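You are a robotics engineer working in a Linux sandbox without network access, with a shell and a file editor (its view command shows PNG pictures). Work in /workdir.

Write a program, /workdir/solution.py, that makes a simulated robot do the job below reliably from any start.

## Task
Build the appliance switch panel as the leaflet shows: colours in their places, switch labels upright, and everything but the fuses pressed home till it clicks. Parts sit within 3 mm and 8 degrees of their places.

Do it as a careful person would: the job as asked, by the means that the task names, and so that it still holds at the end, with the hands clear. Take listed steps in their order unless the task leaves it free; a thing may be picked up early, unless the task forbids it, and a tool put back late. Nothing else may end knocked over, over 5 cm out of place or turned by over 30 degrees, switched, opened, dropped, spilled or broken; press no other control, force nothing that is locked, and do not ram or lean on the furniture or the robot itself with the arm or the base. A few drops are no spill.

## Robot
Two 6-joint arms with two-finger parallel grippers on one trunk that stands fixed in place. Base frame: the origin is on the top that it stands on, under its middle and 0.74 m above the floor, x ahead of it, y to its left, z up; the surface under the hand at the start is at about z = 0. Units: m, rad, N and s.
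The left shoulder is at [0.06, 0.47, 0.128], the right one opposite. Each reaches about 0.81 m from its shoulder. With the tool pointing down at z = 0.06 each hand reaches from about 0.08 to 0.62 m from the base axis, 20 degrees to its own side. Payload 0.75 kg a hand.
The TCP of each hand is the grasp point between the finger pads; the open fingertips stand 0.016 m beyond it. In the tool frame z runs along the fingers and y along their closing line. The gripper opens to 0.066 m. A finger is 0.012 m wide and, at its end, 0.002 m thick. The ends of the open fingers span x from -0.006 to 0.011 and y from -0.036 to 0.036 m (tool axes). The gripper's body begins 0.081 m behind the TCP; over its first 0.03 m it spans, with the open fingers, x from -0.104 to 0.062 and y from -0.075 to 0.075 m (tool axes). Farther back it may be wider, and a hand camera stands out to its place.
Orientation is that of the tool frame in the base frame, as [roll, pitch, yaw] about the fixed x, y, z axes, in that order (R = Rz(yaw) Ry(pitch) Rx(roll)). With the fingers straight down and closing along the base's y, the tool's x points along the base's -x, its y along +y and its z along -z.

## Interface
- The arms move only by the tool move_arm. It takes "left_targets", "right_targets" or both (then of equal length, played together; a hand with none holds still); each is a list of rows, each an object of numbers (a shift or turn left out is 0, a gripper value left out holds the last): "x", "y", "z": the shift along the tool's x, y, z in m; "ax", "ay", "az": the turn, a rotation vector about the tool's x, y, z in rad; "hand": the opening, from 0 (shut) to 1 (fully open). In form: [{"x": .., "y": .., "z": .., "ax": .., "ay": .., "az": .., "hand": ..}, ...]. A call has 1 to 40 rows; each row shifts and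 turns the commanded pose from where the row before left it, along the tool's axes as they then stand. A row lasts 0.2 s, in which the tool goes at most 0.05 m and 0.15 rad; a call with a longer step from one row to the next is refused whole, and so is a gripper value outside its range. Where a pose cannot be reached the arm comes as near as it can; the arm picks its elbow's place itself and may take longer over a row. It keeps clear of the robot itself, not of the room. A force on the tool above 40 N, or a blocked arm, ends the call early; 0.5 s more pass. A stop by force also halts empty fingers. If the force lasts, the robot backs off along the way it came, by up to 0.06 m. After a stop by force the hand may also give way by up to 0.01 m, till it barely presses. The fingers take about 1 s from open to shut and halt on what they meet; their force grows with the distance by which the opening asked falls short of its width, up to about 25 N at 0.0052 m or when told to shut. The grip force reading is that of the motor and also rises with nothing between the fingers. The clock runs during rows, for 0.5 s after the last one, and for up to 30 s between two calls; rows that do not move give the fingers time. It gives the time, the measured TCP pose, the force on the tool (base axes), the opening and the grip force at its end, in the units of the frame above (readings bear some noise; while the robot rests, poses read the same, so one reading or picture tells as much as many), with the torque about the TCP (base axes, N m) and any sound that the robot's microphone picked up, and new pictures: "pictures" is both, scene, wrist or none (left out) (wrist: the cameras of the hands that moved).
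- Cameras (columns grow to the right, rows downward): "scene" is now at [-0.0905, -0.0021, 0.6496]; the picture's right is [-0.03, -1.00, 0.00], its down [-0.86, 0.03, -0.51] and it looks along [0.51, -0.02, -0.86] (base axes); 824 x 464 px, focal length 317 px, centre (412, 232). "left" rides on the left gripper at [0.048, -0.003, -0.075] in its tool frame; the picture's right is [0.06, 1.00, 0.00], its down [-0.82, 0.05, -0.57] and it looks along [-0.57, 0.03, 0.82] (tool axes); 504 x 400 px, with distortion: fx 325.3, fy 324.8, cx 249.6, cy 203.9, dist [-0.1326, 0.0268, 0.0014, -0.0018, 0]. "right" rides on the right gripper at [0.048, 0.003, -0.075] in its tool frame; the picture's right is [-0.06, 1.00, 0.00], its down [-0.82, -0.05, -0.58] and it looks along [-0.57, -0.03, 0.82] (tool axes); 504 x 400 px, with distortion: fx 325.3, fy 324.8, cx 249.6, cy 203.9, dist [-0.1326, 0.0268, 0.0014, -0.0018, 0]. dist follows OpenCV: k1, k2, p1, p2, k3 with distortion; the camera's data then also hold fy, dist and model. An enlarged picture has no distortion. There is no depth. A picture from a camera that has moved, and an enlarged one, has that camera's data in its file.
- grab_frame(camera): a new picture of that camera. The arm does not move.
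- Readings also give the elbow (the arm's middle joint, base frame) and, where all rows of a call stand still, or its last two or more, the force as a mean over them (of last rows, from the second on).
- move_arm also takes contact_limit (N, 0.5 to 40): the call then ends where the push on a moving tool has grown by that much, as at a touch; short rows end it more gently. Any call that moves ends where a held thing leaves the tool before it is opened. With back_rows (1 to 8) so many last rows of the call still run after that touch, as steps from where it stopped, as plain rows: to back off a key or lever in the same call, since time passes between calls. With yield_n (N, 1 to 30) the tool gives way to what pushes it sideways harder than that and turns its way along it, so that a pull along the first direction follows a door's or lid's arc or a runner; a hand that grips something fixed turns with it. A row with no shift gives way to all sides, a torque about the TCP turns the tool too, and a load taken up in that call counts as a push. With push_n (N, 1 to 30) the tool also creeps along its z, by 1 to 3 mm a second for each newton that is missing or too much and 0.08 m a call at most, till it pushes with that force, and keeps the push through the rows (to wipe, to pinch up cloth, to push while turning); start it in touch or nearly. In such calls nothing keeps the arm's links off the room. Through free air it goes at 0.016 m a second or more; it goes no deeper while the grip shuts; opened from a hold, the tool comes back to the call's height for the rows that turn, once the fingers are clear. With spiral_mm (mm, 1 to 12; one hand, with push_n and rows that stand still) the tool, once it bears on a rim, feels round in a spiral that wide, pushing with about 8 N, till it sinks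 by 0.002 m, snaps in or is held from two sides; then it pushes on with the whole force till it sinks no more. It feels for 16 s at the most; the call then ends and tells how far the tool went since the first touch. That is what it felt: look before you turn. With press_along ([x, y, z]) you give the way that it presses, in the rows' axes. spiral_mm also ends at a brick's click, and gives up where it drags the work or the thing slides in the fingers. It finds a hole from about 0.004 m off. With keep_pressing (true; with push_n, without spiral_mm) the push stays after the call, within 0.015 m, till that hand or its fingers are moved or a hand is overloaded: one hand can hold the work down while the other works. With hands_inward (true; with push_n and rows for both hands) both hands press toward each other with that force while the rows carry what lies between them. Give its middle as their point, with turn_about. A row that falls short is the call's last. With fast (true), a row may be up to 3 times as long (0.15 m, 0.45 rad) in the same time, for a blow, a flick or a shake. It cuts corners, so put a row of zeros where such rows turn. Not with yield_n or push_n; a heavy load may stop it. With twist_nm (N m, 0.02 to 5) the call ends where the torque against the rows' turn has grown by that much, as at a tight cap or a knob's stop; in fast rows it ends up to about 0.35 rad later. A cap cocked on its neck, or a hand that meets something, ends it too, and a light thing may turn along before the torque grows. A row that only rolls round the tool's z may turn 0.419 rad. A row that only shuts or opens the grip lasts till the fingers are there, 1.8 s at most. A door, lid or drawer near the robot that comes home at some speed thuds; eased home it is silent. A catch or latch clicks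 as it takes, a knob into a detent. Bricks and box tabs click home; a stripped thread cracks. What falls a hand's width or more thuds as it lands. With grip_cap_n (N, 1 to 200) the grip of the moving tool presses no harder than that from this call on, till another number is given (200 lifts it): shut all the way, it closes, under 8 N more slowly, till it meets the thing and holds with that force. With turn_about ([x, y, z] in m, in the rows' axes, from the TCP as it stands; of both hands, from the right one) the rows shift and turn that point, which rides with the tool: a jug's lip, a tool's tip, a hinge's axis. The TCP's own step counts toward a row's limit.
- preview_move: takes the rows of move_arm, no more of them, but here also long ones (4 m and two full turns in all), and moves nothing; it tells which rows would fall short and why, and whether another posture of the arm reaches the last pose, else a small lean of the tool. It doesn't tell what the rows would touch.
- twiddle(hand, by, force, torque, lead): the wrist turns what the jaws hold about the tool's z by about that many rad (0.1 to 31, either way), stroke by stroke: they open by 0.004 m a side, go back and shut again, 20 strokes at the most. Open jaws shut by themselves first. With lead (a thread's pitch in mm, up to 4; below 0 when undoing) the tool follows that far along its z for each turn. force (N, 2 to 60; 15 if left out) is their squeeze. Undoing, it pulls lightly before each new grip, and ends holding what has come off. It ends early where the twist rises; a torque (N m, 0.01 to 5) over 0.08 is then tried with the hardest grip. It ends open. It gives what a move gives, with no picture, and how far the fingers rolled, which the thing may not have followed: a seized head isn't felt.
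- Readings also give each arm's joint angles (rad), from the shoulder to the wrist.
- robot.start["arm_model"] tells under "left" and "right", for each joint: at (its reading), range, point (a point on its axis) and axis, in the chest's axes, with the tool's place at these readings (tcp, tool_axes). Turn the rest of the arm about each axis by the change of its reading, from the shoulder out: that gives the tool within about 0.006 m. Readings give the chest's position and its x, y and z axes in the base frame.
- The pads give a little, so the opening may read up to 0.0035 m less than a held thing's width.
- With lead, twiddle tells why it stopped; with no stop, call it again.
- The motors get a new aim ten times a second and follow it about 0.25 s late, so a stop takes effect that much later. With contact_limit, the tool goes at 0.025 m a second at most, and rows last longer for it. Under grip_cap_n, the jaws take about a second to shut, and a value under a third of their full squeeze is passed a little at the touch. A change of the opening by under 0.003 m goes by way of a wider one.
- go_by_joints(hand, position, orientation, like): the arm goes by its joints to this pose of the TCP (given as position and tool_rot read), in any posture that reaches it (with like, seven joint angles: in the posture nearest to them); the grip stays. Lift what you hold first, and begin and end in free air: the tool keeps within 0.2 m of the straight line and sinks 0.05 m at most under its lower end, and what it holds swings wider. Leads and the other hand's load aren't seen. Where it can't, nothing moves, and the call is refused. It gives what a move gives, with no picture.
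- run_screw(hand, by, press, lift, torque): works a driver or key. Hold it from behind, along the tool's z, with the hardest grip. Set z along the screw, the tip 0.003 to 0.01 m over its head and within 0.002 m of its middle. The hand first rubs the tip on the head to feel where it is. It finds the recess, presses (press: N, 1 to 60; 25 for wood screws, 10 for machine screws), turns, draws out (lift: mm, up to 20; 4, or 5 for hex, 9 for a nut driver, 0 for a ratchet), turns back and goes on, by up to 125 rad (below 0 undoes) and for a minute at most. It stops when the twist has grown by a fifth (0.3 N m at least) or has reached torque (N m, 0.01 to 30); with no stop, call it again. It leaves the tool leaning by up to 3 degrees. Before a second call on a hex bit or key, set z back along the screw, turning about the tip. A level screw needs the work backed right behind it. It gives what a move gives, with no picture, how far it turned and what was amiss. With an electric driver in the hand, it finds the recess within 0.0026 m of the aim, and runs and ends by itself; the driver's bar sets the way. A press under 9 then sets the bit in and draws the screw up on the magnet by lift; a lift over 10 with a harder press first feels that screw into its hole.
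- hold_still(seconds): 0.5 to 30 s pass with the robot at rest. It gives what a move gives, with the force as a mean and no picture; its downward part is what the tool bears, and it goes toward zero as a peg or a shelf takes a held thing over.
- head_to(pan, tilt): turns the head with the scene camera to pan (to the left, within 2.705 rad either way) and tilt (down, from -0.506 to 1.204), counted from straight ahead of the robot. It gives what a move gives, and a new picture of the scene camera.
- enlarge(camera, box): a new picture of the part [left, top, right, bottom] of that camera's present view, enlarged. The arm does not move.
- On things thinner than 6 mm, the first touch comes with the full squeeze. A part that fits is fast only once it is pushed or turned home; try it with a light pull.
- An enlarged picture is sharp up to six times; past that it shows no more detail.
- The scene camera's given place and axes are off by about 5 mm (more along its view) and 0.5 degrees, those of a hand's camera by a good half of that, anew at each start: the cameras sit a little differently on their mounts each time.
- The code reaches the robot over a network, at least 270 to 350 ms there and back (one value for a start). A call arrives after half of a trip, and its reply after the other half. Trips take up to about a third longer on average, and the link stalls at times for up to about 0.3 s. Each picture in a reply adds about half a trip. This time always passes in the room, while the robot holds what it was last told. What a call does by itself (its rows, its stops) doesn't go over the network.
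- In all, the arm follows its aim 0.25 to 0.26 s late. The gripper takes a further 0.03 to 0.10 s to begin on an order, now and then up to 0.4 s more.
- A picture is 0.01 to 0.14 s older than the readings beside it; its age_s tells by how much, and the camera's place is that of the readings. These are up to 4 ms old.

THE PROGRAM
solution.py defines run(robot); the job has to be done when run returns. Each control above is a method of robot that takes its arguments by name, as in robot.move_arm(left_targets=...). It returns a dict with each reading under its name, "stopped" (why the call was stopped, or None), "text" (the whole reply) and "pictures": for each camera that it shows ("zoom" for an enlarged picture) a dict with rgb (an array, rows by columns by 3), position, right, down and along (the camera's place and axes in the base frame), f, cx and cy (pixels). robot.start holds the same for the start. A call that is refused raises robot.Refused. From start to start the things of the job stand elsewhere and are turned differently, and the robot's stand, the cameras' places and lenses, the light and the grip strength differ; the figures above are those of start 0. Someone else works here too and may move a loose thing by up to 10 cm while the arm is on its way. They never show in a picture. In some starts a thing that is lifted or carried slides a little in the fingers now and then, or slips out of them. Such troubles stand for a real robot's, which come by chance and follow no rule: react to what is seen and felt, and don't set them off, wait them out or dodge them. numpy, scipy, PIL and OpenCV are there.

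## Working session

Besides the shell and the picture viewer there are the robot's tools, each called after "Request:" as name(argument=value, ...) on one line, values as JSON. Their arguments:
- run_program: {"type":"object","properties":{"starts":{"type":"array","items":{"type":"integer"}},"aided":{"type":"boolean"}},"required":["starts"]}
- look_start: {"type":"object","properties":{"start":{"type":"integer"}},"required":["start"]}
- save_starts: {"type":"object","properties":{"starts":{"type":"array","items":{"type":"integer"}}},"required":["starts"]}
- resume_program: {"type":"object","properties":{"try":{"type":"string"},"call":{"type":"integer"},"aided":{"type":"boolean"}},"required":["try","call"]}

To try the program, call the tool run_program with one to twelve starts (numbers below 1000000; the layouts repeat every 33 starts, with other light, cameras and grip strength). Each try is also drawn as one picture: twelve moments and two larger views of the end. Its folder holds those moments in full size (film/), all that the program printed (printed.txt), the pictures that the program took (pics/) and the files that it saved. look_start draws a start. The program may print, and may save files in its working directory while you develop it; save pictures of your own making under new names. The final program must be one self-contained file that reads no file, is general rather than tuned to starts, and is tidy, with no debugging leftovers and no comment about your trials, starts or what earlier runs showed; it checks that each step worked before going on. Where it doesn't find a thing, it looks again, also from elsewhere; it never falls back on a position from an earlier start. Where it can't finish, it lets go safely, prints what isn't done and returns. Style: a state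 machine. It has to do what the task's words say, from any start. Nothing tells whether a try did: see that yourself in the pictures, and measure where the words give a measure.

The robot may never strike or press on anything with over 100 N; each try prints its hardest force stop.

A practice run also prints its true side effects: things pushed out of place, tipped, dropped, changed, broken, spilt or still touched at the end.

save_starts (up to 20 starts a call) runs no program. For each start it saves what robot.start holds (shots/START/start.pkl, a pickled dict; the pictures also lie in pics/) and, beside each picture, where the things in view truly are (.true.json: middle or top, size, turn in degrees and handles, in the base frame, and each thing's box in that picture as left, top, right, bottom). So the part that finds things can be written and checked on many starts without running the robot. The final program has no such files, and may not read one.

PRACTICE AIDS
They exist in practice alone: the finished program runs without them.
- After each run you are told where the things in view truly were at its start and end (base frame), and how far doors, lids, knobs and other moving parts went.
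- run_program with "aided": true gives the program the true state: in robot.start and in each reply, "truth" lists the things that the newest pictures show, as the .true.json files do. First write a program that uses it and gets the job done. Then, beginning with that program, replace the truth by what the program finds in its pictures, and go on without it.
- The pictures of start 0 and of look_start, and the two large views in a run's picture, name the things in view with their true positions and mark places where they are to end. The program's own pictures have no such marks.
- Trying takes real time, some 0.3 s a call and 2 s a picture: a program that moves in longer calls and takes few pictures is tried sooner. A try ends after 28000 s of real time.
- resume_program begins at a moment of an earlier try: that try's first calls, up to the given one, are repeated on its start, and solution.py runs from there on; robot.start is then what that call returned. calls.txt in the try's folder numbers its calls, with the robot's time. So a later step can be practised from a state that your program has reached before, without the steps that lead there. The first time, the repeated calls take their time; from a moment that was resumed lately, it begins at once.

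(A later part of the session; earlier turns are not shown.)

```bash
cd /workdir; ls; ls src dev | head -80; wc -l src/*.py
```

```text
dev
pics
runs
shots
solution.py
src
start0
dev:
a1.py
a2.py
a3.py
a4.pkl
a4.py
a5.py
a6.py
a7.py
a8.py
a9.py
build.py
c1.py
c2.py
c3.py
c4.py
c5.py
cp.py
cp2.py
cp3.py
cp4.py
cp5.py
cp6.py
cp7.py
d_parts_dims.py.txt
dims0.py
dims1.py
f1.pkl
f1.py
f2.py
f3.py
fing.py
fu.py
fu2.py
hooks.py
j1.py
j2.py
j3.py
lg.sh
lib0.py
m.png
m0.png
m1.png
m2.png
mock.py
mont.py
none.py
pos.png
pz.py
pz2.py
sf.py
sm.py
src_before_014
src_before_017
st.py
t1.py
t2.py
t3.py
tr.py
vt.py
x1.py
x2.py
x3.py
x4.py
x5.py
x6.py
x7.py
x8.py
x9.py
xlib.py

src:
a_geom.py
b_kin.py
c_vision.py
d_parts.py
e_kinds.py
f_finder.py
g_robot.py
    80 src/a_geom.py
    45 src/b_kin.py
   369 src/c_vision.py
   158 src/d_parts.py
    93 src/e_kinds.py
   165 src/f_finder.py
   319 src/g_robot.py
   247 src/h_station.py
   175 src/i_plan.py
   485 src/j_job.py
  2136 total
```

```bash
cd /workdir; cat src/g_robot.py
```

```text
# ---------------------------------------------------------------- the robot

SIDES = ("left", "right")
OPEN = 0.066
TIP = np.array([3.7, 0.0, 16.0]) * MM
STIFFNESS = np.array([170.0, 230.0, 430.0, 90.0, 135.0, 30.0])


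def rod(start, end, width):
    """A drum of this width in mm round a line, as a shape and its frame."""
    way = unit(end - start)
    rot = turn(unit(np.cross(EZ, way)) * math.acos(np.clip(way[2], -1, 1)))
    return block_shape(width, -width / 2, norm(end - start) / MM + width / 2), pose(start, rot)


FOOT, COLUMN = block_shape(226, 0, 8), block_shape(152, 0, 200)
MAST = [(block_shape(104, 0, 45), np.eye(4)), (block_shape(76, 0, 95), np.eye(4)),
        rod(np.array([-0.002, 0, 0.1]), np.array([-0.09, 0, 0.5]), 40)]


def camera_frame(picture):
    u, _, vt = np.linalg.svd(np.column_stack([picture["right"], picture["down"], picture["along"]]))
    return pose(picture["position"], u @ vt)


def weight_torques(shoulder, joints):
    """Roughly what the arm's own weight asks of each joint."""
    tool, points, axes = links(shoulder, joints)
    torques = np.zeros(6)
    for mass, at, count in ((0.8, points[1:3].mean(0), 2), (0.6, points[2:4].mean(0), 3), (0.2, points[4], 3),
                            (0.9, points[4] + 0.08 * tool[:3, 2], 6)):
        torques[:count] += (np.cross(at - points, -9.81 * mass * EZ) * axes).sum(1)[:count]
    return torques


def tool_heading(frame):
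    """The yaw of tool_rot that closes the fingers along the same line."""
    return math.atan2(-frame[0, 1], frame[1, 1])


class Link:
    """The robot's controls with the newest readings, and a count of the sounds heard."""

    def __init__(self, robot):
        self.robot, self.reading, self.heard = robot, robot.start, Counter()

    def call(self, control, **arguments):
        reply = getattr(self.robot, control)(**arguments)
        if "left_position" in reply:
            self.reading = reply
        for sound in ("snap", "pop", "thud"):
            self.heard[sound] += str(reply.get("heard")).count(sound)
        return reply

    def attempt(self, control, **arguments):
        """A call that may be refused, which gives None."""
        try:
            return self.call(control, **arguments)
        except self.robot.Refused:
            return None

    def catches(self):
        """How many catches hold: each snaps as it takes and pops as it lets go."""
        return self.heard["snap"] - self.heard["pop"]


class Calibration:
    """A Kalman filter for what the readings leave out: joint offsets and flex, camera mounts, the housing's place."""

    ARMS = {"left": 0, "right": 18}
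    HOUSING, SCENE = slice(36, 42), slice(42, 48)

    def __init__(self):
        arm = np.r_[np.full(6, 0.03), np.array([0.1, 1, 6, 6, 6, 0.1]) * MM, np.full(3, 5 * MM), np.full(3, 0.4 * DEG)]
        housing = (0.3, 0.3, 0.7 * MM, 0.02 * DEG, 0.02 * DEG, 3 * DEG)
        self.state = np.zeros(48)
        self.spread = np.diag(np.r_[arm, arm, housing, np.full(3, 6 * MM), np.full(3, 0.5 * DEG)] ** 2)
        self.state[38] = DECK * MM

    def bend(self, arm, joints, state=None):
        """How far the joints truly stand from these readings."""
        own = (self.state if state is None else state)[self.ARMS[arm.side]:]
        return own[:6] + own[6:12] * weight_torques(arm.shoulder, joints)

    def tool(self, arm, joints, state=None):
        return links(arm.shoulder, joints + self.bend(arm, joints, state))[0]

    def mount(self, arm, state=None):
        return nudged(arm.mount, (self.state if state is None else state)[self.ARMS[arm.side]:][12:18])

    def housing(self, state=None):
        return nudged(np.eye(4), (self.state if state is None else state)[self.HOUSING])

    def scene(self, given, state=None):
        return given @ nudged(np.eye(4), (self.state if state is None else state)[self.SCENE])

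    def expect(self, predict, floor):
        """The frame that predict makes of the state, its slopes by the state, and its information matrix."""
        frame = predict(self.state)
        slopes = np.column_stack([gap(frame, predict(self.state + step)) for step in np.eye(48) * 1e-5]) / 1e-5
        return frame, slopes, np.linalg.inv(slopes @ self.spread @ slopes.T + floor)

    def learn(self, frame, slopes, fit, floor):
        """Takes in a fit of the frame that was expected; returns how surprising it was."""
        noise = np.linalg.inv(fit.told + belief(0.1, 1.0)) + floor
        miss = gap(frame, fit.frame)
        weight = np.linalg.inv(slopes @ self.spread @ slopes.T + noise)
        surprise = float(miss @ weight @ miss)
        weight = np.linalg.inv(slopes @ self.spread @ slopes.T + noise * max(1.0, surprise / 15))
        gain = self.spread @ slopes.T @ weight
        self.state = self.state + gain @ miss
        self.spread = self.spread - gain @ slopes @ self.spread
        return surprise


class Friction:
    """Learns how far each joint trails its aim: an offset, and a dead band to either side of it."""

    def __init__(self):
        self.offset = np.zeros(6)
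        self.band = np.array([3.5, 17.0, 9.0, 3.5, 3.5, 4.5]) * MM
        self.spread = np.array([np.diag([4 * MM, 0.3 * band]) ** 2 for band in self.band])

    def lag(self, load, way):
        sag = np.array([0, -4 + 3.5 * load[1], 7, 0, 1.5, 0]) * MM
        return sag + self.offset - way * self.band

    def learn(self, miss, way, travel):
        for j in range(6):
            self.spread[j] += np.diag([0.7 * MM + min(0.03 * travel, 4 * MM), 0.03 * self.band[j]]) ** 2
            if way[j]:
                slopes = np.array([1.0, -way[j]])
                gain = self.spread[j] @ slopes / (slopes @ self.spread[j] @ slopes + (1.2 * MM) ** 2)
                self.offset[j] += gain[0] * miss[j]
                self.band[j] = max(self.band[j] + gain[1] * miss[j], 1 * MM)
                self.spread[j] -= np.outer(gain, slopes @ self.spread[j])


class Arm:
    """One arm, moved by true tool frames: it allows for the calibration and for the joints' friction."""

    def __init__(self, link, calibration, side):
        self.link, self.calibration, self.side = link, calibration, side
        self.shoulder = np.array(link.reading["arm_model"][side]["point"][1]) + link.reading["chest position"]
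        self.mount = inverse(self.read_frame()) @ camera_frame(link.reading["pictures"][side])
        self.friction = Friction()
        self.aim = self.read_frame()
        self.exact = self.short = False

    def read(self, name):
        return self.link.reading[self.side + "_" + name]

    def read_frame(self):
        return pose(self.read("position"), Rotation.from_euler("xyz", self.read("tool_rot")).as_matrix())

    def joints(self):
        roll = self.read("joint angles")[6] * (-1 if self.side == "left" else 1)
        return solve_joints(self.shoulder, self.read_frame(), roll, stretch=True)

    def tool(self):
        return self.calibration.tool(self, self.joints())

    def opening(self):
        return self.read("grip_width")

    def tip(self):
        return carry(self.tool(), TIP)

    def readings_for(self, tool, roll=0.0):
        joints = solve_joints(self.shoulder, tool, roll, stretch=True)
        return joints - self.calibration.bend(self, joints - self.calibration.bend(self, joints))

    def glide(self, start, end, pace, around=False):
        """Frames that ease from start to end: straight, or round the shoulder with the wrist's roll kept in range."""
        ends = [start, end]
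        offsets = [frame[:3, 3] - self.shoulder for frame in ends]
        polar = np.array([(math.atan2(y, x), math.hypot(x, y), z) for x, y, z in offsets])
        yaws = [bearing + wrap(tool_heading(frame) - bearing) for frame, bearing in zip(ends, polar[:, 0])]
        if not around:
            yaws[1] = yaws[0] + wrap(yaws[1] - yaws[0])
        rests = [turn(-EZ * yaw) @ frame[:3, :3] for frame, yaw in zip(ends, yaws)]
        swing = turn_vector(rests[1] @ rests[0].T)
        length = norm(offsets[1] - offsets[0]) * (1.3 if around else 1.0)
        count = math.ceil(1.7 * max(length / pace, (abs(yaws[1] - yaws[0]) + norm(swing)) / 0.14)) + 1
        frames = []
        for share in np.arange(1, count + 1) / count:
            share -= 0.7 * math.sin(2 * math.pi * share) / (2 * math.pi)
            bearing, radius, height = polar[0] + share * (polar[1] - polar[0])
            offset = np.array([radius * math.cos(bearing), radius * math.sin(bearing), height]) if around else (
                offsets[0] + share * (offsets[1] - offsets[0]))
            rot = turn(EZ * (yaws[0] + share * (yaws[1] - yaws[0]))) @ turn(swing * share) @ rests[0]
            frames.append(pose(self.shoulder + offset, rot))
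        return frames

    def go(self, tool, pace=0.03, **options):
        return self.follow(self.glide(self.tool(), tool, pace), **options)

    def follow(self, frames, **options):
        path = [self.joints()]
        for frame in frames:
            path.append(self.readings_for(frame, path[-1][5]))
        return self.steer(path[1:], **options)

    def steer(self, path, free=True, **options):
        """Moves through joint readings; only in free air does the miss at the end tell about friction."""
        before = anchor = self.joints()
        lag = before - self.aim_joints()
        way, aims = np.zeros(6), []
        for k, joints in enumerate(path):
            ahead = path[min(k + 1, len(path) - 1)] - anchor
            moving = np.abs(ahead) > 1 * MM
            way, anchor = np.where(moving, np.sign(ahead), way), np.where(moving, joints, anchor)
            aim = joints - np.where(way, self.friction.lag(weight_torques(self.shoulder, joints), way), lag)
            aims.append(links(self.shoulder, aim)[0])
        view = self.send(aims, **options)
        if free and self.exact:
            self.friction.learn(self.joints() - path[-1], way, norm(path[-1] - before))
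        return view

    def creep(self, point, shift, twist=0.0, rub=0.0, **options):
        """Shifts a point a little: up or down by the whole arm, sideways by the wrist, which has the least friction.

        With rub, the point goes round a spiral of that radius on its way."""
        joints = self.joints()
        slopes = jacobian(self.shoulder, joints + self.calibration.bend(self, joints), point)
        ways = np.column_stack([np.linalg.solve(slopes, np.eye(6)[2]), np.eye(6)[:, 3:]])
        step = ways @ np.linalg.solve(slopes[[0, 1, 2, 5]] @ ways, np.r_[shift, twist])
        count = math.ceil(norm(shift) / (3 * MM)) + 1
        path = [joints + step * share for share in np.arange(1, count + 1) / count]
        for angle in np.arange(1, 25) * math.pi / 4 if rub else ():
            radius = rub * abs(math.sin(angle / 6)) ** 0.5
            circle = radius * np.array([math.cos(angle), math.sin(angle), 9 * math.sin(0.7 * angle)])
            path.append(joints + step + np.r_[0, 0, 0, np.linalg.solve(slopes[[0, 1, 5], 3:], circle)])
        return self.steer(path, **options)

    def give(self, point):
        """How far the point yields to a push from below, in m/N."""
        return float(jacobian(self.shoulder, self.joints(), point)[2] ** 2 @ (1 / STIFFNESS))

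    def settle(self, **options):
        """Takes the strain off the joints, so that they stay where they are."""
        joints = self.joints()
        aim = joints - self.friction.lag(weight_torques(self.shoulder, joints), 0)
        return self.send([links(self.shoulder, aim)[0]], **options)

    def rebase(self):
        """After a stop the commanded pose is uncertain; going by the joints, in free air, makes it known again."""
        if not self.exact:
            aim = shifted(self.read_frame(), EZ * 5 * MM)
            reply = self.link.attempt("go_by_joints", hand=self.side, position=aim[:3, 3].tolist(),
                                      orientation=Rotation.from_matrix(aim[:3, :3]).as_euler("xyz").tolist(),
                                      like=list(self.read("joint angles")))
            if reply:
                self.exact = not reply["stopped"]
                self.aim = aim if self.exact else self.read_frame()

    def aim_joints(self):
        return solve_joints(self.shoulder, self.aim, self.joints()[5], stretch=True)

    def wound(self, force):
        """The aim at which the fingertips push with this much more force."""
        joints = self.aim_joints()
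        slopes = jacobian(self.shoulder, joints, carry(self.aim, TIP))[:3]
        return links(self.shoulder, joints + slopes.T @ force / STIFFNESS)[0]

    def rows(self, aims, shift, angle):
        """Rows that lead through these aims in steps no longer than shift and angle, and the last aim."""
        rows, now = [], self.aim
        for aim in aims:
            step = gap(now, aim)
            count = math.ceil(max(norm(step[:3]) / shift, norm(step[3:]) / angle, 1e-9))
            for _ in range(count):
                local = np.kron(np.eye(2), now[:3, :3].T) @ step / count
                rows.append(dict(zip(("x", "y", "z", "ax", "ay", "az"), map(float, local))))
                now = nudged(now, step / count)
        return rows, now

    def can_follow(self, frames):
        """Asks the robot whether it would keep clear of itself on the way through these frames."""
        stride = math.ceil(len(frames) / 30)
        aims = [links(self.shoulder, self.readings_for(frame))[0] for frame in frames[::-stride][::-1]]
        reply = self.link.call("preview_move", **{self.side + "_targets": self.rows(aims, 1.0, 3.0)[0]})
        return "robot's body" not in reply["text"]

    def send(self, aims, hand=None, still=0, picture=False, **options):
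        """Plays these aims as rows, one after the other."""
        rows, self.aim = self.rows(aims, 0.049, 0.148)
        if hand is not None:
            rows = rows or [{}]
            rows[0]["hand"] = float(np.clip(hand / OPEN, 0, 1))
        rows += [{}] * still
        while rows:
            batch, rows = rows[:40], rows[40:]
            pictures = "wrist" if picture and not rows else "none"
            reply = self.link.call("move_arm", **{self.side + "_targets": batch}, pictures=pictures, **options)
            self.short = bool(reply["stopped"]) or any("out of reach" in key for key in reply)
            if self.short:
                self.aim, self.exact = self.read_frame(), False
                break
        if picture and self.side not in reply["pictures"]:
            reply = self.link.call("grab_frame", camera=self.side)
        return self.view(reply["pictures"][self.side]) if picture else None

    def view(self, picture):
        return View(picture, self.tool() @ self.calibration.mount(self))

    def jaws(self):
        """The fingers as something that hides edges."""
        return jaw_shape(self.opening()), self.tool()

    def foot(self):
        at = pose(self.shoulder * (1, 1, 0))
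        return [(FOOT, at), (COLUMN, at)]

    def limbs(self):
        tool, points, _ = links(self.shoulder, self.joints())
        return [rod(points[1], points[2], 90), rod(points[2], points[4], 70), rod(points[4], tool[:3, 3], 150)]
```

```bash
cd /workdir; cat src/j_job.py
```

```text
# ---------------------------------------------------------------- the job

MOST_TRIES = 12
MOST_ENTRIES = 4
MOST_PRESSES = 3
CAP_RATE = 1.0
SHAKE = (4, 8, 10, 10, 3, -4, -8, -10, -10, -4, 0, 0)
SHAKE_LIFT = False


def slot_miss(kind, slot, frame):
    """How far a part's worst corner lies beside its place in the slot, and how far above it its ends lie."""
    local = inverse(slot) @ frame
    ends = np.outer((-0.45, 0.45), (EY if kind.long else EX) * kind.size) * bool(kind.period)
    off = carry(local, ends) - ends
    return np.linalg.norm(off[:, :2], axis=1).max(), off[:, 2].max()


def press_frame(spot, rot):
    """The tool frame, turned by rot, at which the lowest corners of the fingertips lie round the spot."""
    return pose(spot - rot @ (TIP - EX * np.clip(rot[2, 0] * 30, -5, 5) * MM), rot)


def gripped(tool, frame, grip):
    """A part's frame in the tool's once the fingers have shut on it and squared it up between them."""
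    held, planned = inverse(tool) @ frame, inverse(grip.tool)
    miss = gap(planned, held)
    return nudged(planned, miss * (1, 0, 1, 0, 1, 0))


class Job:
    """The state machine: each state is a method that returns the next state."""

    def __init__(self, robot):
        self.station = Station(robot)
        self.link, self.planner = self.station.link, Planner(self.station)
        self.stages, self.built, self.tries = leaflet_stages(), [], Counter()
        self.searched = 0
        self.move = self.held = self.panel = self.slot = None
        self.entries = self.presses = self.snaps = self.doubts = 0
        self.remedies, self.sure = None, False

    def run(self):
        state = self.calibrate
        while state:
            state = state()

    def pending(self):
        return [step for stage in self.stages for step in stage if step not in self.built]

    def wanted(self):
        return Counter((step.kind, step.colour) for step in self.pending())

    def missing(self):
        return self.wanted() - Counter((part.kind, part.colour) for part in self.station.parts)

    def home(self):
        return self.panel @ self.slot

    def snapped(self):
        """Whether a catch has taken since the part in hand came to its slot."""
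        return self.link.heard["snap"] > self.snaps

    def unclicked(self):
        """How many of the catches built so far don't hold."""
        return sum(step.kind is not FUSE for step in self.built) - self.link.catches() - self.doubts

    # finding out what to do

    def calibrate(self):
        station = self.station
        for arm in station.arms:
            station.park(arm)
        if not any(station.find_housing(tilt) for tilt in (1.05, 0.95, 1.15)):
            print("The housing is nowhere to be seen.")
            return self.finish
        station.find_fixtures()
        for arm in station.arms:
            if not (station.calibrate(arm) or station.calibrate(arm)):
                print("The %s hand's camera shows too little to work by." % arm.side)
                return self.finish
        station.find_fixtures()
        return self.survey

    def survey(self):
        if not self.pending():
            return self.finish
        self.station.survey(self.wanted())
        return self.search if self.missing() and not self.searched else self.plan

    def search(self):
        """Looks with the hands' cameras where the scene camera can't see, and failing that everywhere."""
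        station = self.station
        x, y, _ = station.housing()[:3, 3]
        spots = [(x + 0.11, y + 0.05), (x + 0.11, y - 0.05)]
        if self.searched:
            spots += list(product(np.arange(0.08, 0.7, 0.14), np.arange(-0.6, 0.55, 0.16)))
        self.searched += 1
        for spot in np.column_stack([spots, np.zeros(len(spots))]):
            way = self.planner.lookout(spot) if self.missing() else None
            if way:
                view = station.travel(*way, hand=OPEN, still=1, picture=True)
                station.hand_survey(way[0], view, spot, self.wanted())
        return self.plan

    def plan(self):
        stage = next(steps for steps in ([step for step in stage if step not in self.built] for stage in self.stages) if steps)
        for step in sorted((step for step in stage if self.tries[step] < MOST_TRIES), key=lambda step: self.tries[step]):
            parts = [part for part in self.station.parts if part.kind is step.kind and part.colour in (step.colour, None)]
            moves = [move for move in (self.planner.plan(part, step) for part in parts) if move]
            if moves:
                self.tries[step] += 1
                self.move = min(moves, key=lambda move: move.cost + 5 * (move.part.colour is None))
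                return self.approach
        return self.search if self.searched < 3 else self.finish

    # taking a part

    def approach(self):
        """Hovers over the part, twice, and sees where it really stands."""
        station, move = self.station, self.move
        arm, part = move.arm, move.part
        top = carry(move.frame, part.kind.corners)[:, 2].max()
        over = top - carry(move.frame @ move.grip.tool, TIP)[2]
        if not arm.can_follow(station.route(arm, move.frame @ move.grip.tool)):
            self.planner.refuse(arm, move.frame @ move.grip.tool)
            return self.plan
        for rise, reach in ((over + 30 * MM, 18 * MM), (over + 7 * MM, 4 * MM)):
            tool = move.frame @ move.grip.tool
            goal, options = raised(arm, tool, tool[2, 3] + rise), dict(hand=move.opening, still=1, picture=True)
            view = station.travel(arm, goal, **options) if reach > 5 * MM else arm.go(goal, 0.015, **options)
            others = [(other.kind.shape, other.frame) for other in station.parts if other is not part]
            seen = station.finder(view, [arm.jaws(), *others]).fit(
                part.kind, part.colour, [move.frame], reach, 3 * MM, 0.7 * DEG)
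            if seen.score < GOOD - 0.1 or arm.short:
                self.planner.refuse(arm, tool, 2.0)
                if reach > 5 * MM:
                    station.parts.remove(part)
                return self.withdraw
            moved, move.frame = norm(seen.middle() - carry(move.frame, part.kind.centre)), seen.frame
            if moved > 8 * MM or seen.colour not in (part.colour, None):
                part.frame, part.colour = seen.frame, seen.colour
                return self.plan
        return self.grasp

    def grasp(self):
        move = self.move
        arm, tool = move.arm, move.frame @ move.grip.tool
        arm.go(shifted(tool, EZ * 0.5 * MM), 0.008, free=False)
        for count in range(5):
            miss = carry(tool, TIP) - arm.tip()
            worst = max(norm(miss[:2]), abs(miss[2]))
            if worst < (1.4 + 0.4 * count) * MM or worst > 7 * MM or arm.short or count == 4:
                break
            arm.creep(arm.tip(), miss * (1, 1, abs(miss[2]) > 1.4 * MM), free=False)
        if worst > 3.2 * MM or arm.short:
            self.planner.refuse(arm, tool, 3.0)
            return self.withdraw
        arm.settle()
        held = gripped(arm.tool(), move.frame, move.grip)
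        arm.send([], hand=0, still=1)
        if not -3.5 * MM < arm.opening() - move.grip.width < 2 * MM:
            self.planner.refuse(arm, tool, 1.0)
            return self.withdraw
        self.held, self.entries = held, 0
        view = arm.go(raised(arm, arm.tool(), tool[2, 3] + 25 * MM), 0.01, still=1, picture=True)
        if not self.see_held(view, fresh=True):
            return self.withdraw
        return self.bring if move.step else self.set_down

    def see_held(self, view, fresh=False):
        """Tells whether the part is still in the fingers; its pose there changes only where the view clearly asks for it."""
        arm, shape = self.move.arm, self.move.part.kind.shape
        if arm.opening() < 4 * MM:
            return False
        tool = arm.tool()
        guess, axes = tool @ self.held, tool[:3, :3]
        blockers = [(*arm.jaws(), 0.8 * MM), (self.station.panel, self.station.housing(), -0.5 * MM)]
        firm = (np.array([0.8, 0.8, 0.8]) * MM, np.array([0.7, 1.0, 1.0]) * DEG) if fresh else (0.2 * MM, 0.2 * DEG)
        best = refine([view], shape, guess, belief(*firm, axes), None, blockers, (5, 3, 2, 1.5) if fresh else (2, 1.5))
        if fresh and best.share > 0.5:
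            self.held = inverse(tool) @ best.frame
        pivots = [tool @ pose(TIP * 0.8, turn(EY * angle * DEG)) @ pose(-TIP * 0.8) @ self.held for angle in range(-30, 31, 5)]
        for enough, play, swing, reach, starts, depths in ((0.9, 2, 3, 10, None, (0,)),
                                                           (0.7, 8, 20, 40, pivots, (-4 * MM, 0, 4 * MM, 8 * MM))):
            if best.share < enough:
                trust = belief(np.array([play, 1, play]) * MM, np.array([1, swing, 1.5]) * DEG, axes)
                fit = search([view], shape, guess, trust, reach, blockers, depths=depths, starts=starts, keep=len(depths))
                if fit.share > max(best.share + 0.1, 0.55):
                    best, self.held = fit, inverse(tool) @ fit.frame
        self.sure = best.share > 0.5
        return True

    def withdraw(self):
        """Opens the hand where it is and takes it straight up."""
        arm = self.move.arm
        if arm.opening() < self.move.grip.width + 5 * MM:
            arm.send([], hand=min(self.move.grip.width + 8 * MM, OPEN), still=1)
        arm.go(raised(arm, arm.tool(), arm.tool()[2, 3] + 40 * MM), 0.012, free=False)
        self.searched = 0
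        return self.audit

    def put_aside(self):
        """Gives up this grip: finds a spot on the bench from which to take the part anew."""
        move = self.move
        self.planner.refuse(move.arm, move.goal @ move.grip.tool, 2.0)
        move.goal, move.step = self.planner.aside(move, self.held), None
        if move.goal is None:
            move.goal = move.frame
        return self.set_down

    def set_down(self):
        """Stands the part on the bench, for another grip or the other hand."""
        station, move = self.station, self.move
        arm, kind = move.arm, move.part.kind
        for count, rise in enumerate((25 * MM, 10 * MM)):
            tool = shifted(move.goal, EZ * rise) @ inverse(self.held)
            if not self.can_take(tool):
                tool = pose(shifted(move.goal, EZ * rise)[:3, 3] - (move.goal @ move.grip.tool)[:3, :3] @ self.held[:3, 3],
                            (move.goal @ move.grip.tool)[:3, :3])
            options = dict(still=1, picture=True)
            view = arm.go(tool, 0.008, **options) if count else station.travel(arm, tool, 0.03, **options)
            if not self.see_held(view):
                return self.withdraw
        for _ in range(8):
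            points = carry(arm.tool() @ self.held, kind.corners)
            height = points[:, 2].min() - carry(move.goal, kind.corners)[:, 2].min()
            before = arm.tip()[2]
            arm.creep(arm.tip(), -EZ * np.clip(height + 2.5 * MM, 2.5 * MM, 6 * MM), free=False)
            if arm.short or height < 2 * MM and before - arm.tip()[2] < 0.7 * MM:
                break
        move.part.frame = shifted(move.goal, ((arm.tool() @ self.held)[:3, 3] - move.goal[:3, 3]) * (1, 1, 0))
        return self.withdraw

    def can_take(self, tool):
        """Whether the arm can hold the part at this tool frame without touching anything."""
        arm = self.move.arm
        fingers, body = hand_room(tool, arm.opening(), self.station.obstacles(self.move.part))
        return joints_for(arm, tool) is not None and fingers[0] > 0 and body[0] > 4 * MM

    # putting it in

    def see_slot(self, view, frame):
        """Sees the panel past the part, which is at this frame."""
        panel = self.station.see_panel(self.move.arm, view, [(self.move.part.kind.shape, frame)])
        self.panel = self.station.housing() if panel is None else panel

    def measure(self, view):
        """Sees the held part and the panel; tells whether the part is still in the fingers."""
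        if not self.see_held(view):
            return False
        self.see_slot(view, self.move.arm.tool() @ self.held)
        return True

    def over_slot(self, rise):
        """The tool frame that holds the part this far above home."""
        return shifted(self.home(), EZ * rise) @ inverse(self.held)

    def offset(self):
        """The step from home to where the readings put the held part."""
        return gap(self.home(), self.move.arm.tool() @ self.held)

    def bring(self):
        station, move = self.station, self.move
        self.panel = station.housing()
        self.slot = inverse(self.panel) @ shifted(move.goal, -EZ * OVER_HOME)
        for _ in range(2):
            if not self.can_take(self.over_slot(move.part.kind.loose)):
                break
            view = station.travel(move.arm, self.over_slot(move.part.kind.entry + 22 * MM), 0.03, still=1, picture=True)
            if not self.measure(view):
                return self.withdraw
            if self.sure and norm(self.offset()[:2]) < 25 * MM:
                return self.align
        return self.put_aside

    def align(self):
        """Holds the part square over its slot, till a look shows that it has stayed put in the fingers."""
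        arm, kind = self.move.arm, self.move.part.kind
        arm.rebase()
        for rise in (10, 8, 7):
            if not self.sure or not self.can_take(self.over_slot(kind.loose)):
                break
            if not self.measure(arm.go(self.over_slot(kind.entry + rise * MM), 0.006, still=1, picture=True)):
                return self.withdraw
            off = self.offset()
            if norm(off[:2]) < 4 * MM and norm(off[3:5]) < 1.3 * DEG and self.sure and not arm.short:
                self.snaps = self.link.heard["snap"]
                return self.insert
        return self.put_aside

    def insert(self):
        """Lowers the part in short steps with a light push; where it hangs, it is rubbed round the rim."""
        arm, kind = self.move.arm, self.move.part.kind
        stalls = 0
        for _ in range(24):
            off, point = self.offset(), (arm.tool() @ self.held)[:3, 3]
            inside = off[2] < kind.mouth - 3 * MM
            if off[2] < kind.loose or stalls > (1 if inside else 5) or arm.short or self.snapped():
                break
            drop = max(4 * MM, (2.5 + 0.5 * stalls) * arm.give(point))
            drop = min(drop, off[2] - kind.loose + (2.5 + 0.7 * stalls) * MM)
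            back = -off * (not inside)
            arm.creep(point, np.r_[back[:2], -drop], back[5] * (kind.period > 0), (0.5 + 0.5 * stalls) * MM * (stalls > 0),
                      free=off[2] - drop > kind.entry + 3 * MM, still=1)
            stalls = stalls + 1 if off[2] - self.offset()[2] < 1.2 * MM else 0
        if not self.measure(arm.send([], still=1, picture=True)):
            return self.inspect
        beside, above = slot_miss(kind, self.home(), arm.tool() @ self.held)
        if beside < 3 * MM and above < kind.mouth - 1.5 * MM or self.snapped():
            return self.release
        self.entries += 1
        arm.creep(arm.tip(), EZ * (kind.entry + 14 * MM - self.offset()[2]), free=False)
        return self.align if self.entries < MOST_ENTRIES else self.put_aside

    def release(self):
        """Lets go of the part in its fit, and brings the fingertips over its ledge."""
        arm, kind = self.move.arm, self.move.part.kind
        (height, opening), self.presses = kind.ledges[0], 0
        if opening * MM > self.move.grip.width:
            arm.send([], hand=opening * MM, still=1)
            return self.press
        arm.send([], hand=self.move.grip.width + 6 * MM, still=1)
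        if kind is FUSE:
            return self.inspect
        tool = arm.tool()
        ledge = press_frame(carry(self.home(), EZ * height * MM), tool[:3, :3])
        arm.go(shifted(tool, EZ * (ledge[2, 3] + 13 * MM - tool[2, 3])), 0.006, free=False)
        arm.go(shifted(ledge, EZ * 11 * MM), 0.01, hand=opening * MM, still=4)
        return self.press

    def come_over(self, spot, opening):
        """Brings the fingertips from above to just over a ledge of the part in its slot."""
        arm, kind = self.move.arm, self.move.step.kind
        ledge, top = press_frame(spot, arm.tool()[:3, :3]), carry(self.home(), EZ * kind.size[2])[2]
        straddles = kind in (SWITCH, BARREL)
        arm.go(shifted(ledge, EZ * (top + 12 * MM - spot[2])), 0.01, hand=opening + 6 * MM * straddles, still=4)
        if straddles:
            arm.go(shifted(ledge, EZ * min(7 * MM, top - spot[2] - 1 * MM)), 0.006, free=False)
            arm.send([], hand=opening, still=1)

    def push_home(self, spot, owed, most):
        """Bears down on the spot, ever harder, till so many more catches hold or the push is most newtons.

        A catch takes only under a moderate push on its own part, and a hard push at the end of a row frees the yoke."""
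        arm, kind, link = self.move.arm, self.move.step.kind, self.link
        catches, pops = link.catches() + owed, link.heard["pop"]
        rate, push, rubs = CAP_RATE if kind is CAP else 2.0, 0.0, 0
        arm.go(shifted(press_frame(spot, arm.tool()[:3, :3]), EZ * 3 * MM), 0.003, free=False, still=1)
        for _ in range(30):
            tip = arm.tip()
            height = tip[2] - spot[2]
            if link.catches() >= catches or link.heard["pop"] > pops or arm.short or push >= most or height < -3 * MM:
                break
            if height > 3.5 * MM and (push > 4.5 or height > 6 * MM) and rubs < 4:
                rubs += 1
                arm.creep(tip, -EZ * 1 * MM, 0.0, (0.5 + 0.5 * rubs) * MM, free=False, still=1)
            else:
                arm.send([arm.wound(-rate * EZ)], still=1)
                push += rate
            push = max(push - (tip[2] - arm.tip()[2]) / arm.give(tip), 0)
        if not arm.short:
            arm.send([arm.wound(push * EZ)])
        arm.creep(arm.tip(), EZ * 5 * MM, free=False)
        if kind in (SWITCH, BARREL):
            arm.send([], hand=arm.opening() + 4 * MM)

    def press(self):
        kind = self.move.step.kind
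        spot = carry(self.home(), EZ * kind.ledges[0][0] * MM)
        most = 2 if kind is FUSE else (16 if kind is CAP else 11) + 5 * self.presses
        self.push_home(spot, 0 if self.snapped() else 1, most)
        self.presses += 1
        return self.inspect

    def clear_off(self):
        """Takes the hand up from the part in its slot and opens it; gives the view from there."""
        arm = self.move.arm
        top = carry(self.home(), EZ * self.move.step.kind.size[2])[2]
        arm.go(raised(arm, arm.tool(), arm.tool()[2, 3] + max(top + 14 * MM - arm.tip()[2], 10 * MM)), 0.008, free=False)
        arm.rebase()
        return arm.send([], hand=OPEN, picture=True)

    def inspect(self):
        """Looks whether the part is home."""
        station, arm, step = self.station, self.move.arm, self.move.step
        kind, view = step.kind, self.clear_off()
        self.see_slot(view, self.home())
        home = self.home()
        blockers = [(*arm.jaws(), 0.8 * MM), (station.panel, self.panel, -0.5 * MM)]
        fit = search([view], kind.shape, home, belief((1 * MM, 1 * MM, 4 * MM), 2 * DEG), 10, blockers)
        beside, above = slot_miss(kind, home, fit.frame)
        there = fit.share > 0.5 and beside < 2.5 * MM and above < 2.5 * MM
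        spent = self.presses >= MOST_PRESSES
        if there and (kind is FUSE or self.snapped() or spent) or self.snapped() and spent:
            self.built.append(step)
            station.parts.remove(self.move.part)
            station.panel = panel_shape(self.built)
            return self.audit
        if not spent and (fit.share > 0.5 or self.snapped()):
            height, opening = kind.ledges[0]
            self.come_over(carry(home, EZ * height * MM), opening * MM)
            return self.press
        return self.withdraw

    # making good what has come loose

    def covered(self, step):
        return any(other.kind in COVERS and other.x == step.x for other in self.built)

    def suspects(self, last):
        """What to try, in order, for a catch that let go during this step: a part, and whether to shake it first.

        A hidden catch is reached by shaking the part above it loose and pressing on that."""
        def hidden(step):
            capped = any(other.kind is CAP and (other.x, other.y) == (step.x, step.y) for other in self.built)
            return step.kind is FUSE or step.kind is BARREL and capped or step.kind in YOKES and self.covered(step)

        near = sorted((step for step in self.built if not hidden(step)),
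                      key=lambda step: (step.x != last.x, step.kind not in YOKES, abs(step.y - last.y)))
        row, rest = [step for step in near if step.x == last.x], [step for step in near if step.x != last.x]
        first = [(step, step.kind is CAP) for step in row[:1]] * 2
        first[1:1] = [(step, False) for step in row[1:] if step.kind is not CAP]
        first += [(step, True) for step in row if step.kind in COVERS]
        return first * 2 + [(step, False) for step in rest] + [
            (step, True) for step in row[1:] + rest if step.kind in (CAP, *COVERS)] + first

    def audit(self):
        """Every pop must have been made good by a snap; else the parts that may be loose are gone over."""
        if self.unclicked() > 0 and self.remedies is None:
            self.remedies = self.suspects(self.move.step or self.built[-1])
        while self.unclicked() > 0 and self.remedies:
            step, shake = self.remedies.pop(0)
            move = self.planner.revisit(step, self.built)
            if move:
                self.move, self.panel = move, self.station.housing()
                self.slot = inverse(self.panel) @ shifted(move.goal, -EZ * OVER_HOME)
                tool = move.goal @ move.grip.tool
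                view = self.station.travel(move.arm, shifted(tool, EZ * (self.panel[2, 3] + 68 * MM - tool[2, 3])), 0.03,
                                           hand=move.opening, still=1, picture=True)
                self.see_slot(view, self.home())
                return self.shake if shake else self.mend
        self.doubts += self.unclicked()
        self.remedies = None
        return self.survey

    def shake(self):
        """Grips a part of the panel and pushes it to and fro, which frees its catch and those under it."""
        arm, move = self.move.arm, self.move
        tool = shifted(self.home(), EZ * 2.5 * MM) @ move.grip.tool
        arm.go(tool, 0.006, free=False)
        arm.settle()
        arm.send([], hand=0, still=1)
        across, rest = unit(tool[:3, 1] * (1, 1, 0)), arm.aim
        arm.send([arm.wound(across * force) for force in SHAKE])
        if move.step.kind in COVERS or SHAKE_LIFT:
            arm.creep(arm.tip(), EZ * 3 * MM, free=False, still=1)
        arm.send([], hand=move.opening, still=1)
        arm.go(shifted(arm.tool(), EZ * (self.panel[2, 3] + 54 * MM - arm.tip()[2])), 0.008, free=False)
        return self.mend

    def mend(self):
        """Presses a part of the panel home again."""
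        arm, step = self.move.arm, self.move.step
        height, opening = step.kind.ledges[-1 if self.covered(step) else 0]
        end = math.copysign(66 * MM, arm.shoulder[1]) * (step.kind in YOKES)
        spot = carry(self.home(), EZ * height * MM) + end * self.panel[:3, 1]
        self.come_over(spot, opening * MM)
        self.push_home(spot, self.unclicked(), 15 if step.kind is CAP else 8 if abs(step.y) > 30 else 11)
        self.clear_off()
        return self.audit

    def finish(self):
        for arm in self.station.arms:
            self.station.park(arm)
        for step in self.pending():
            print("Not done: the %s." % step)
        if self.doubts > 0:
            print("Not done: %d of the catches didn't click home." % self.doubts)
        elif not self.pending():
            print("The panel is built.")


def run(robot):
    Job(robot).run()
```

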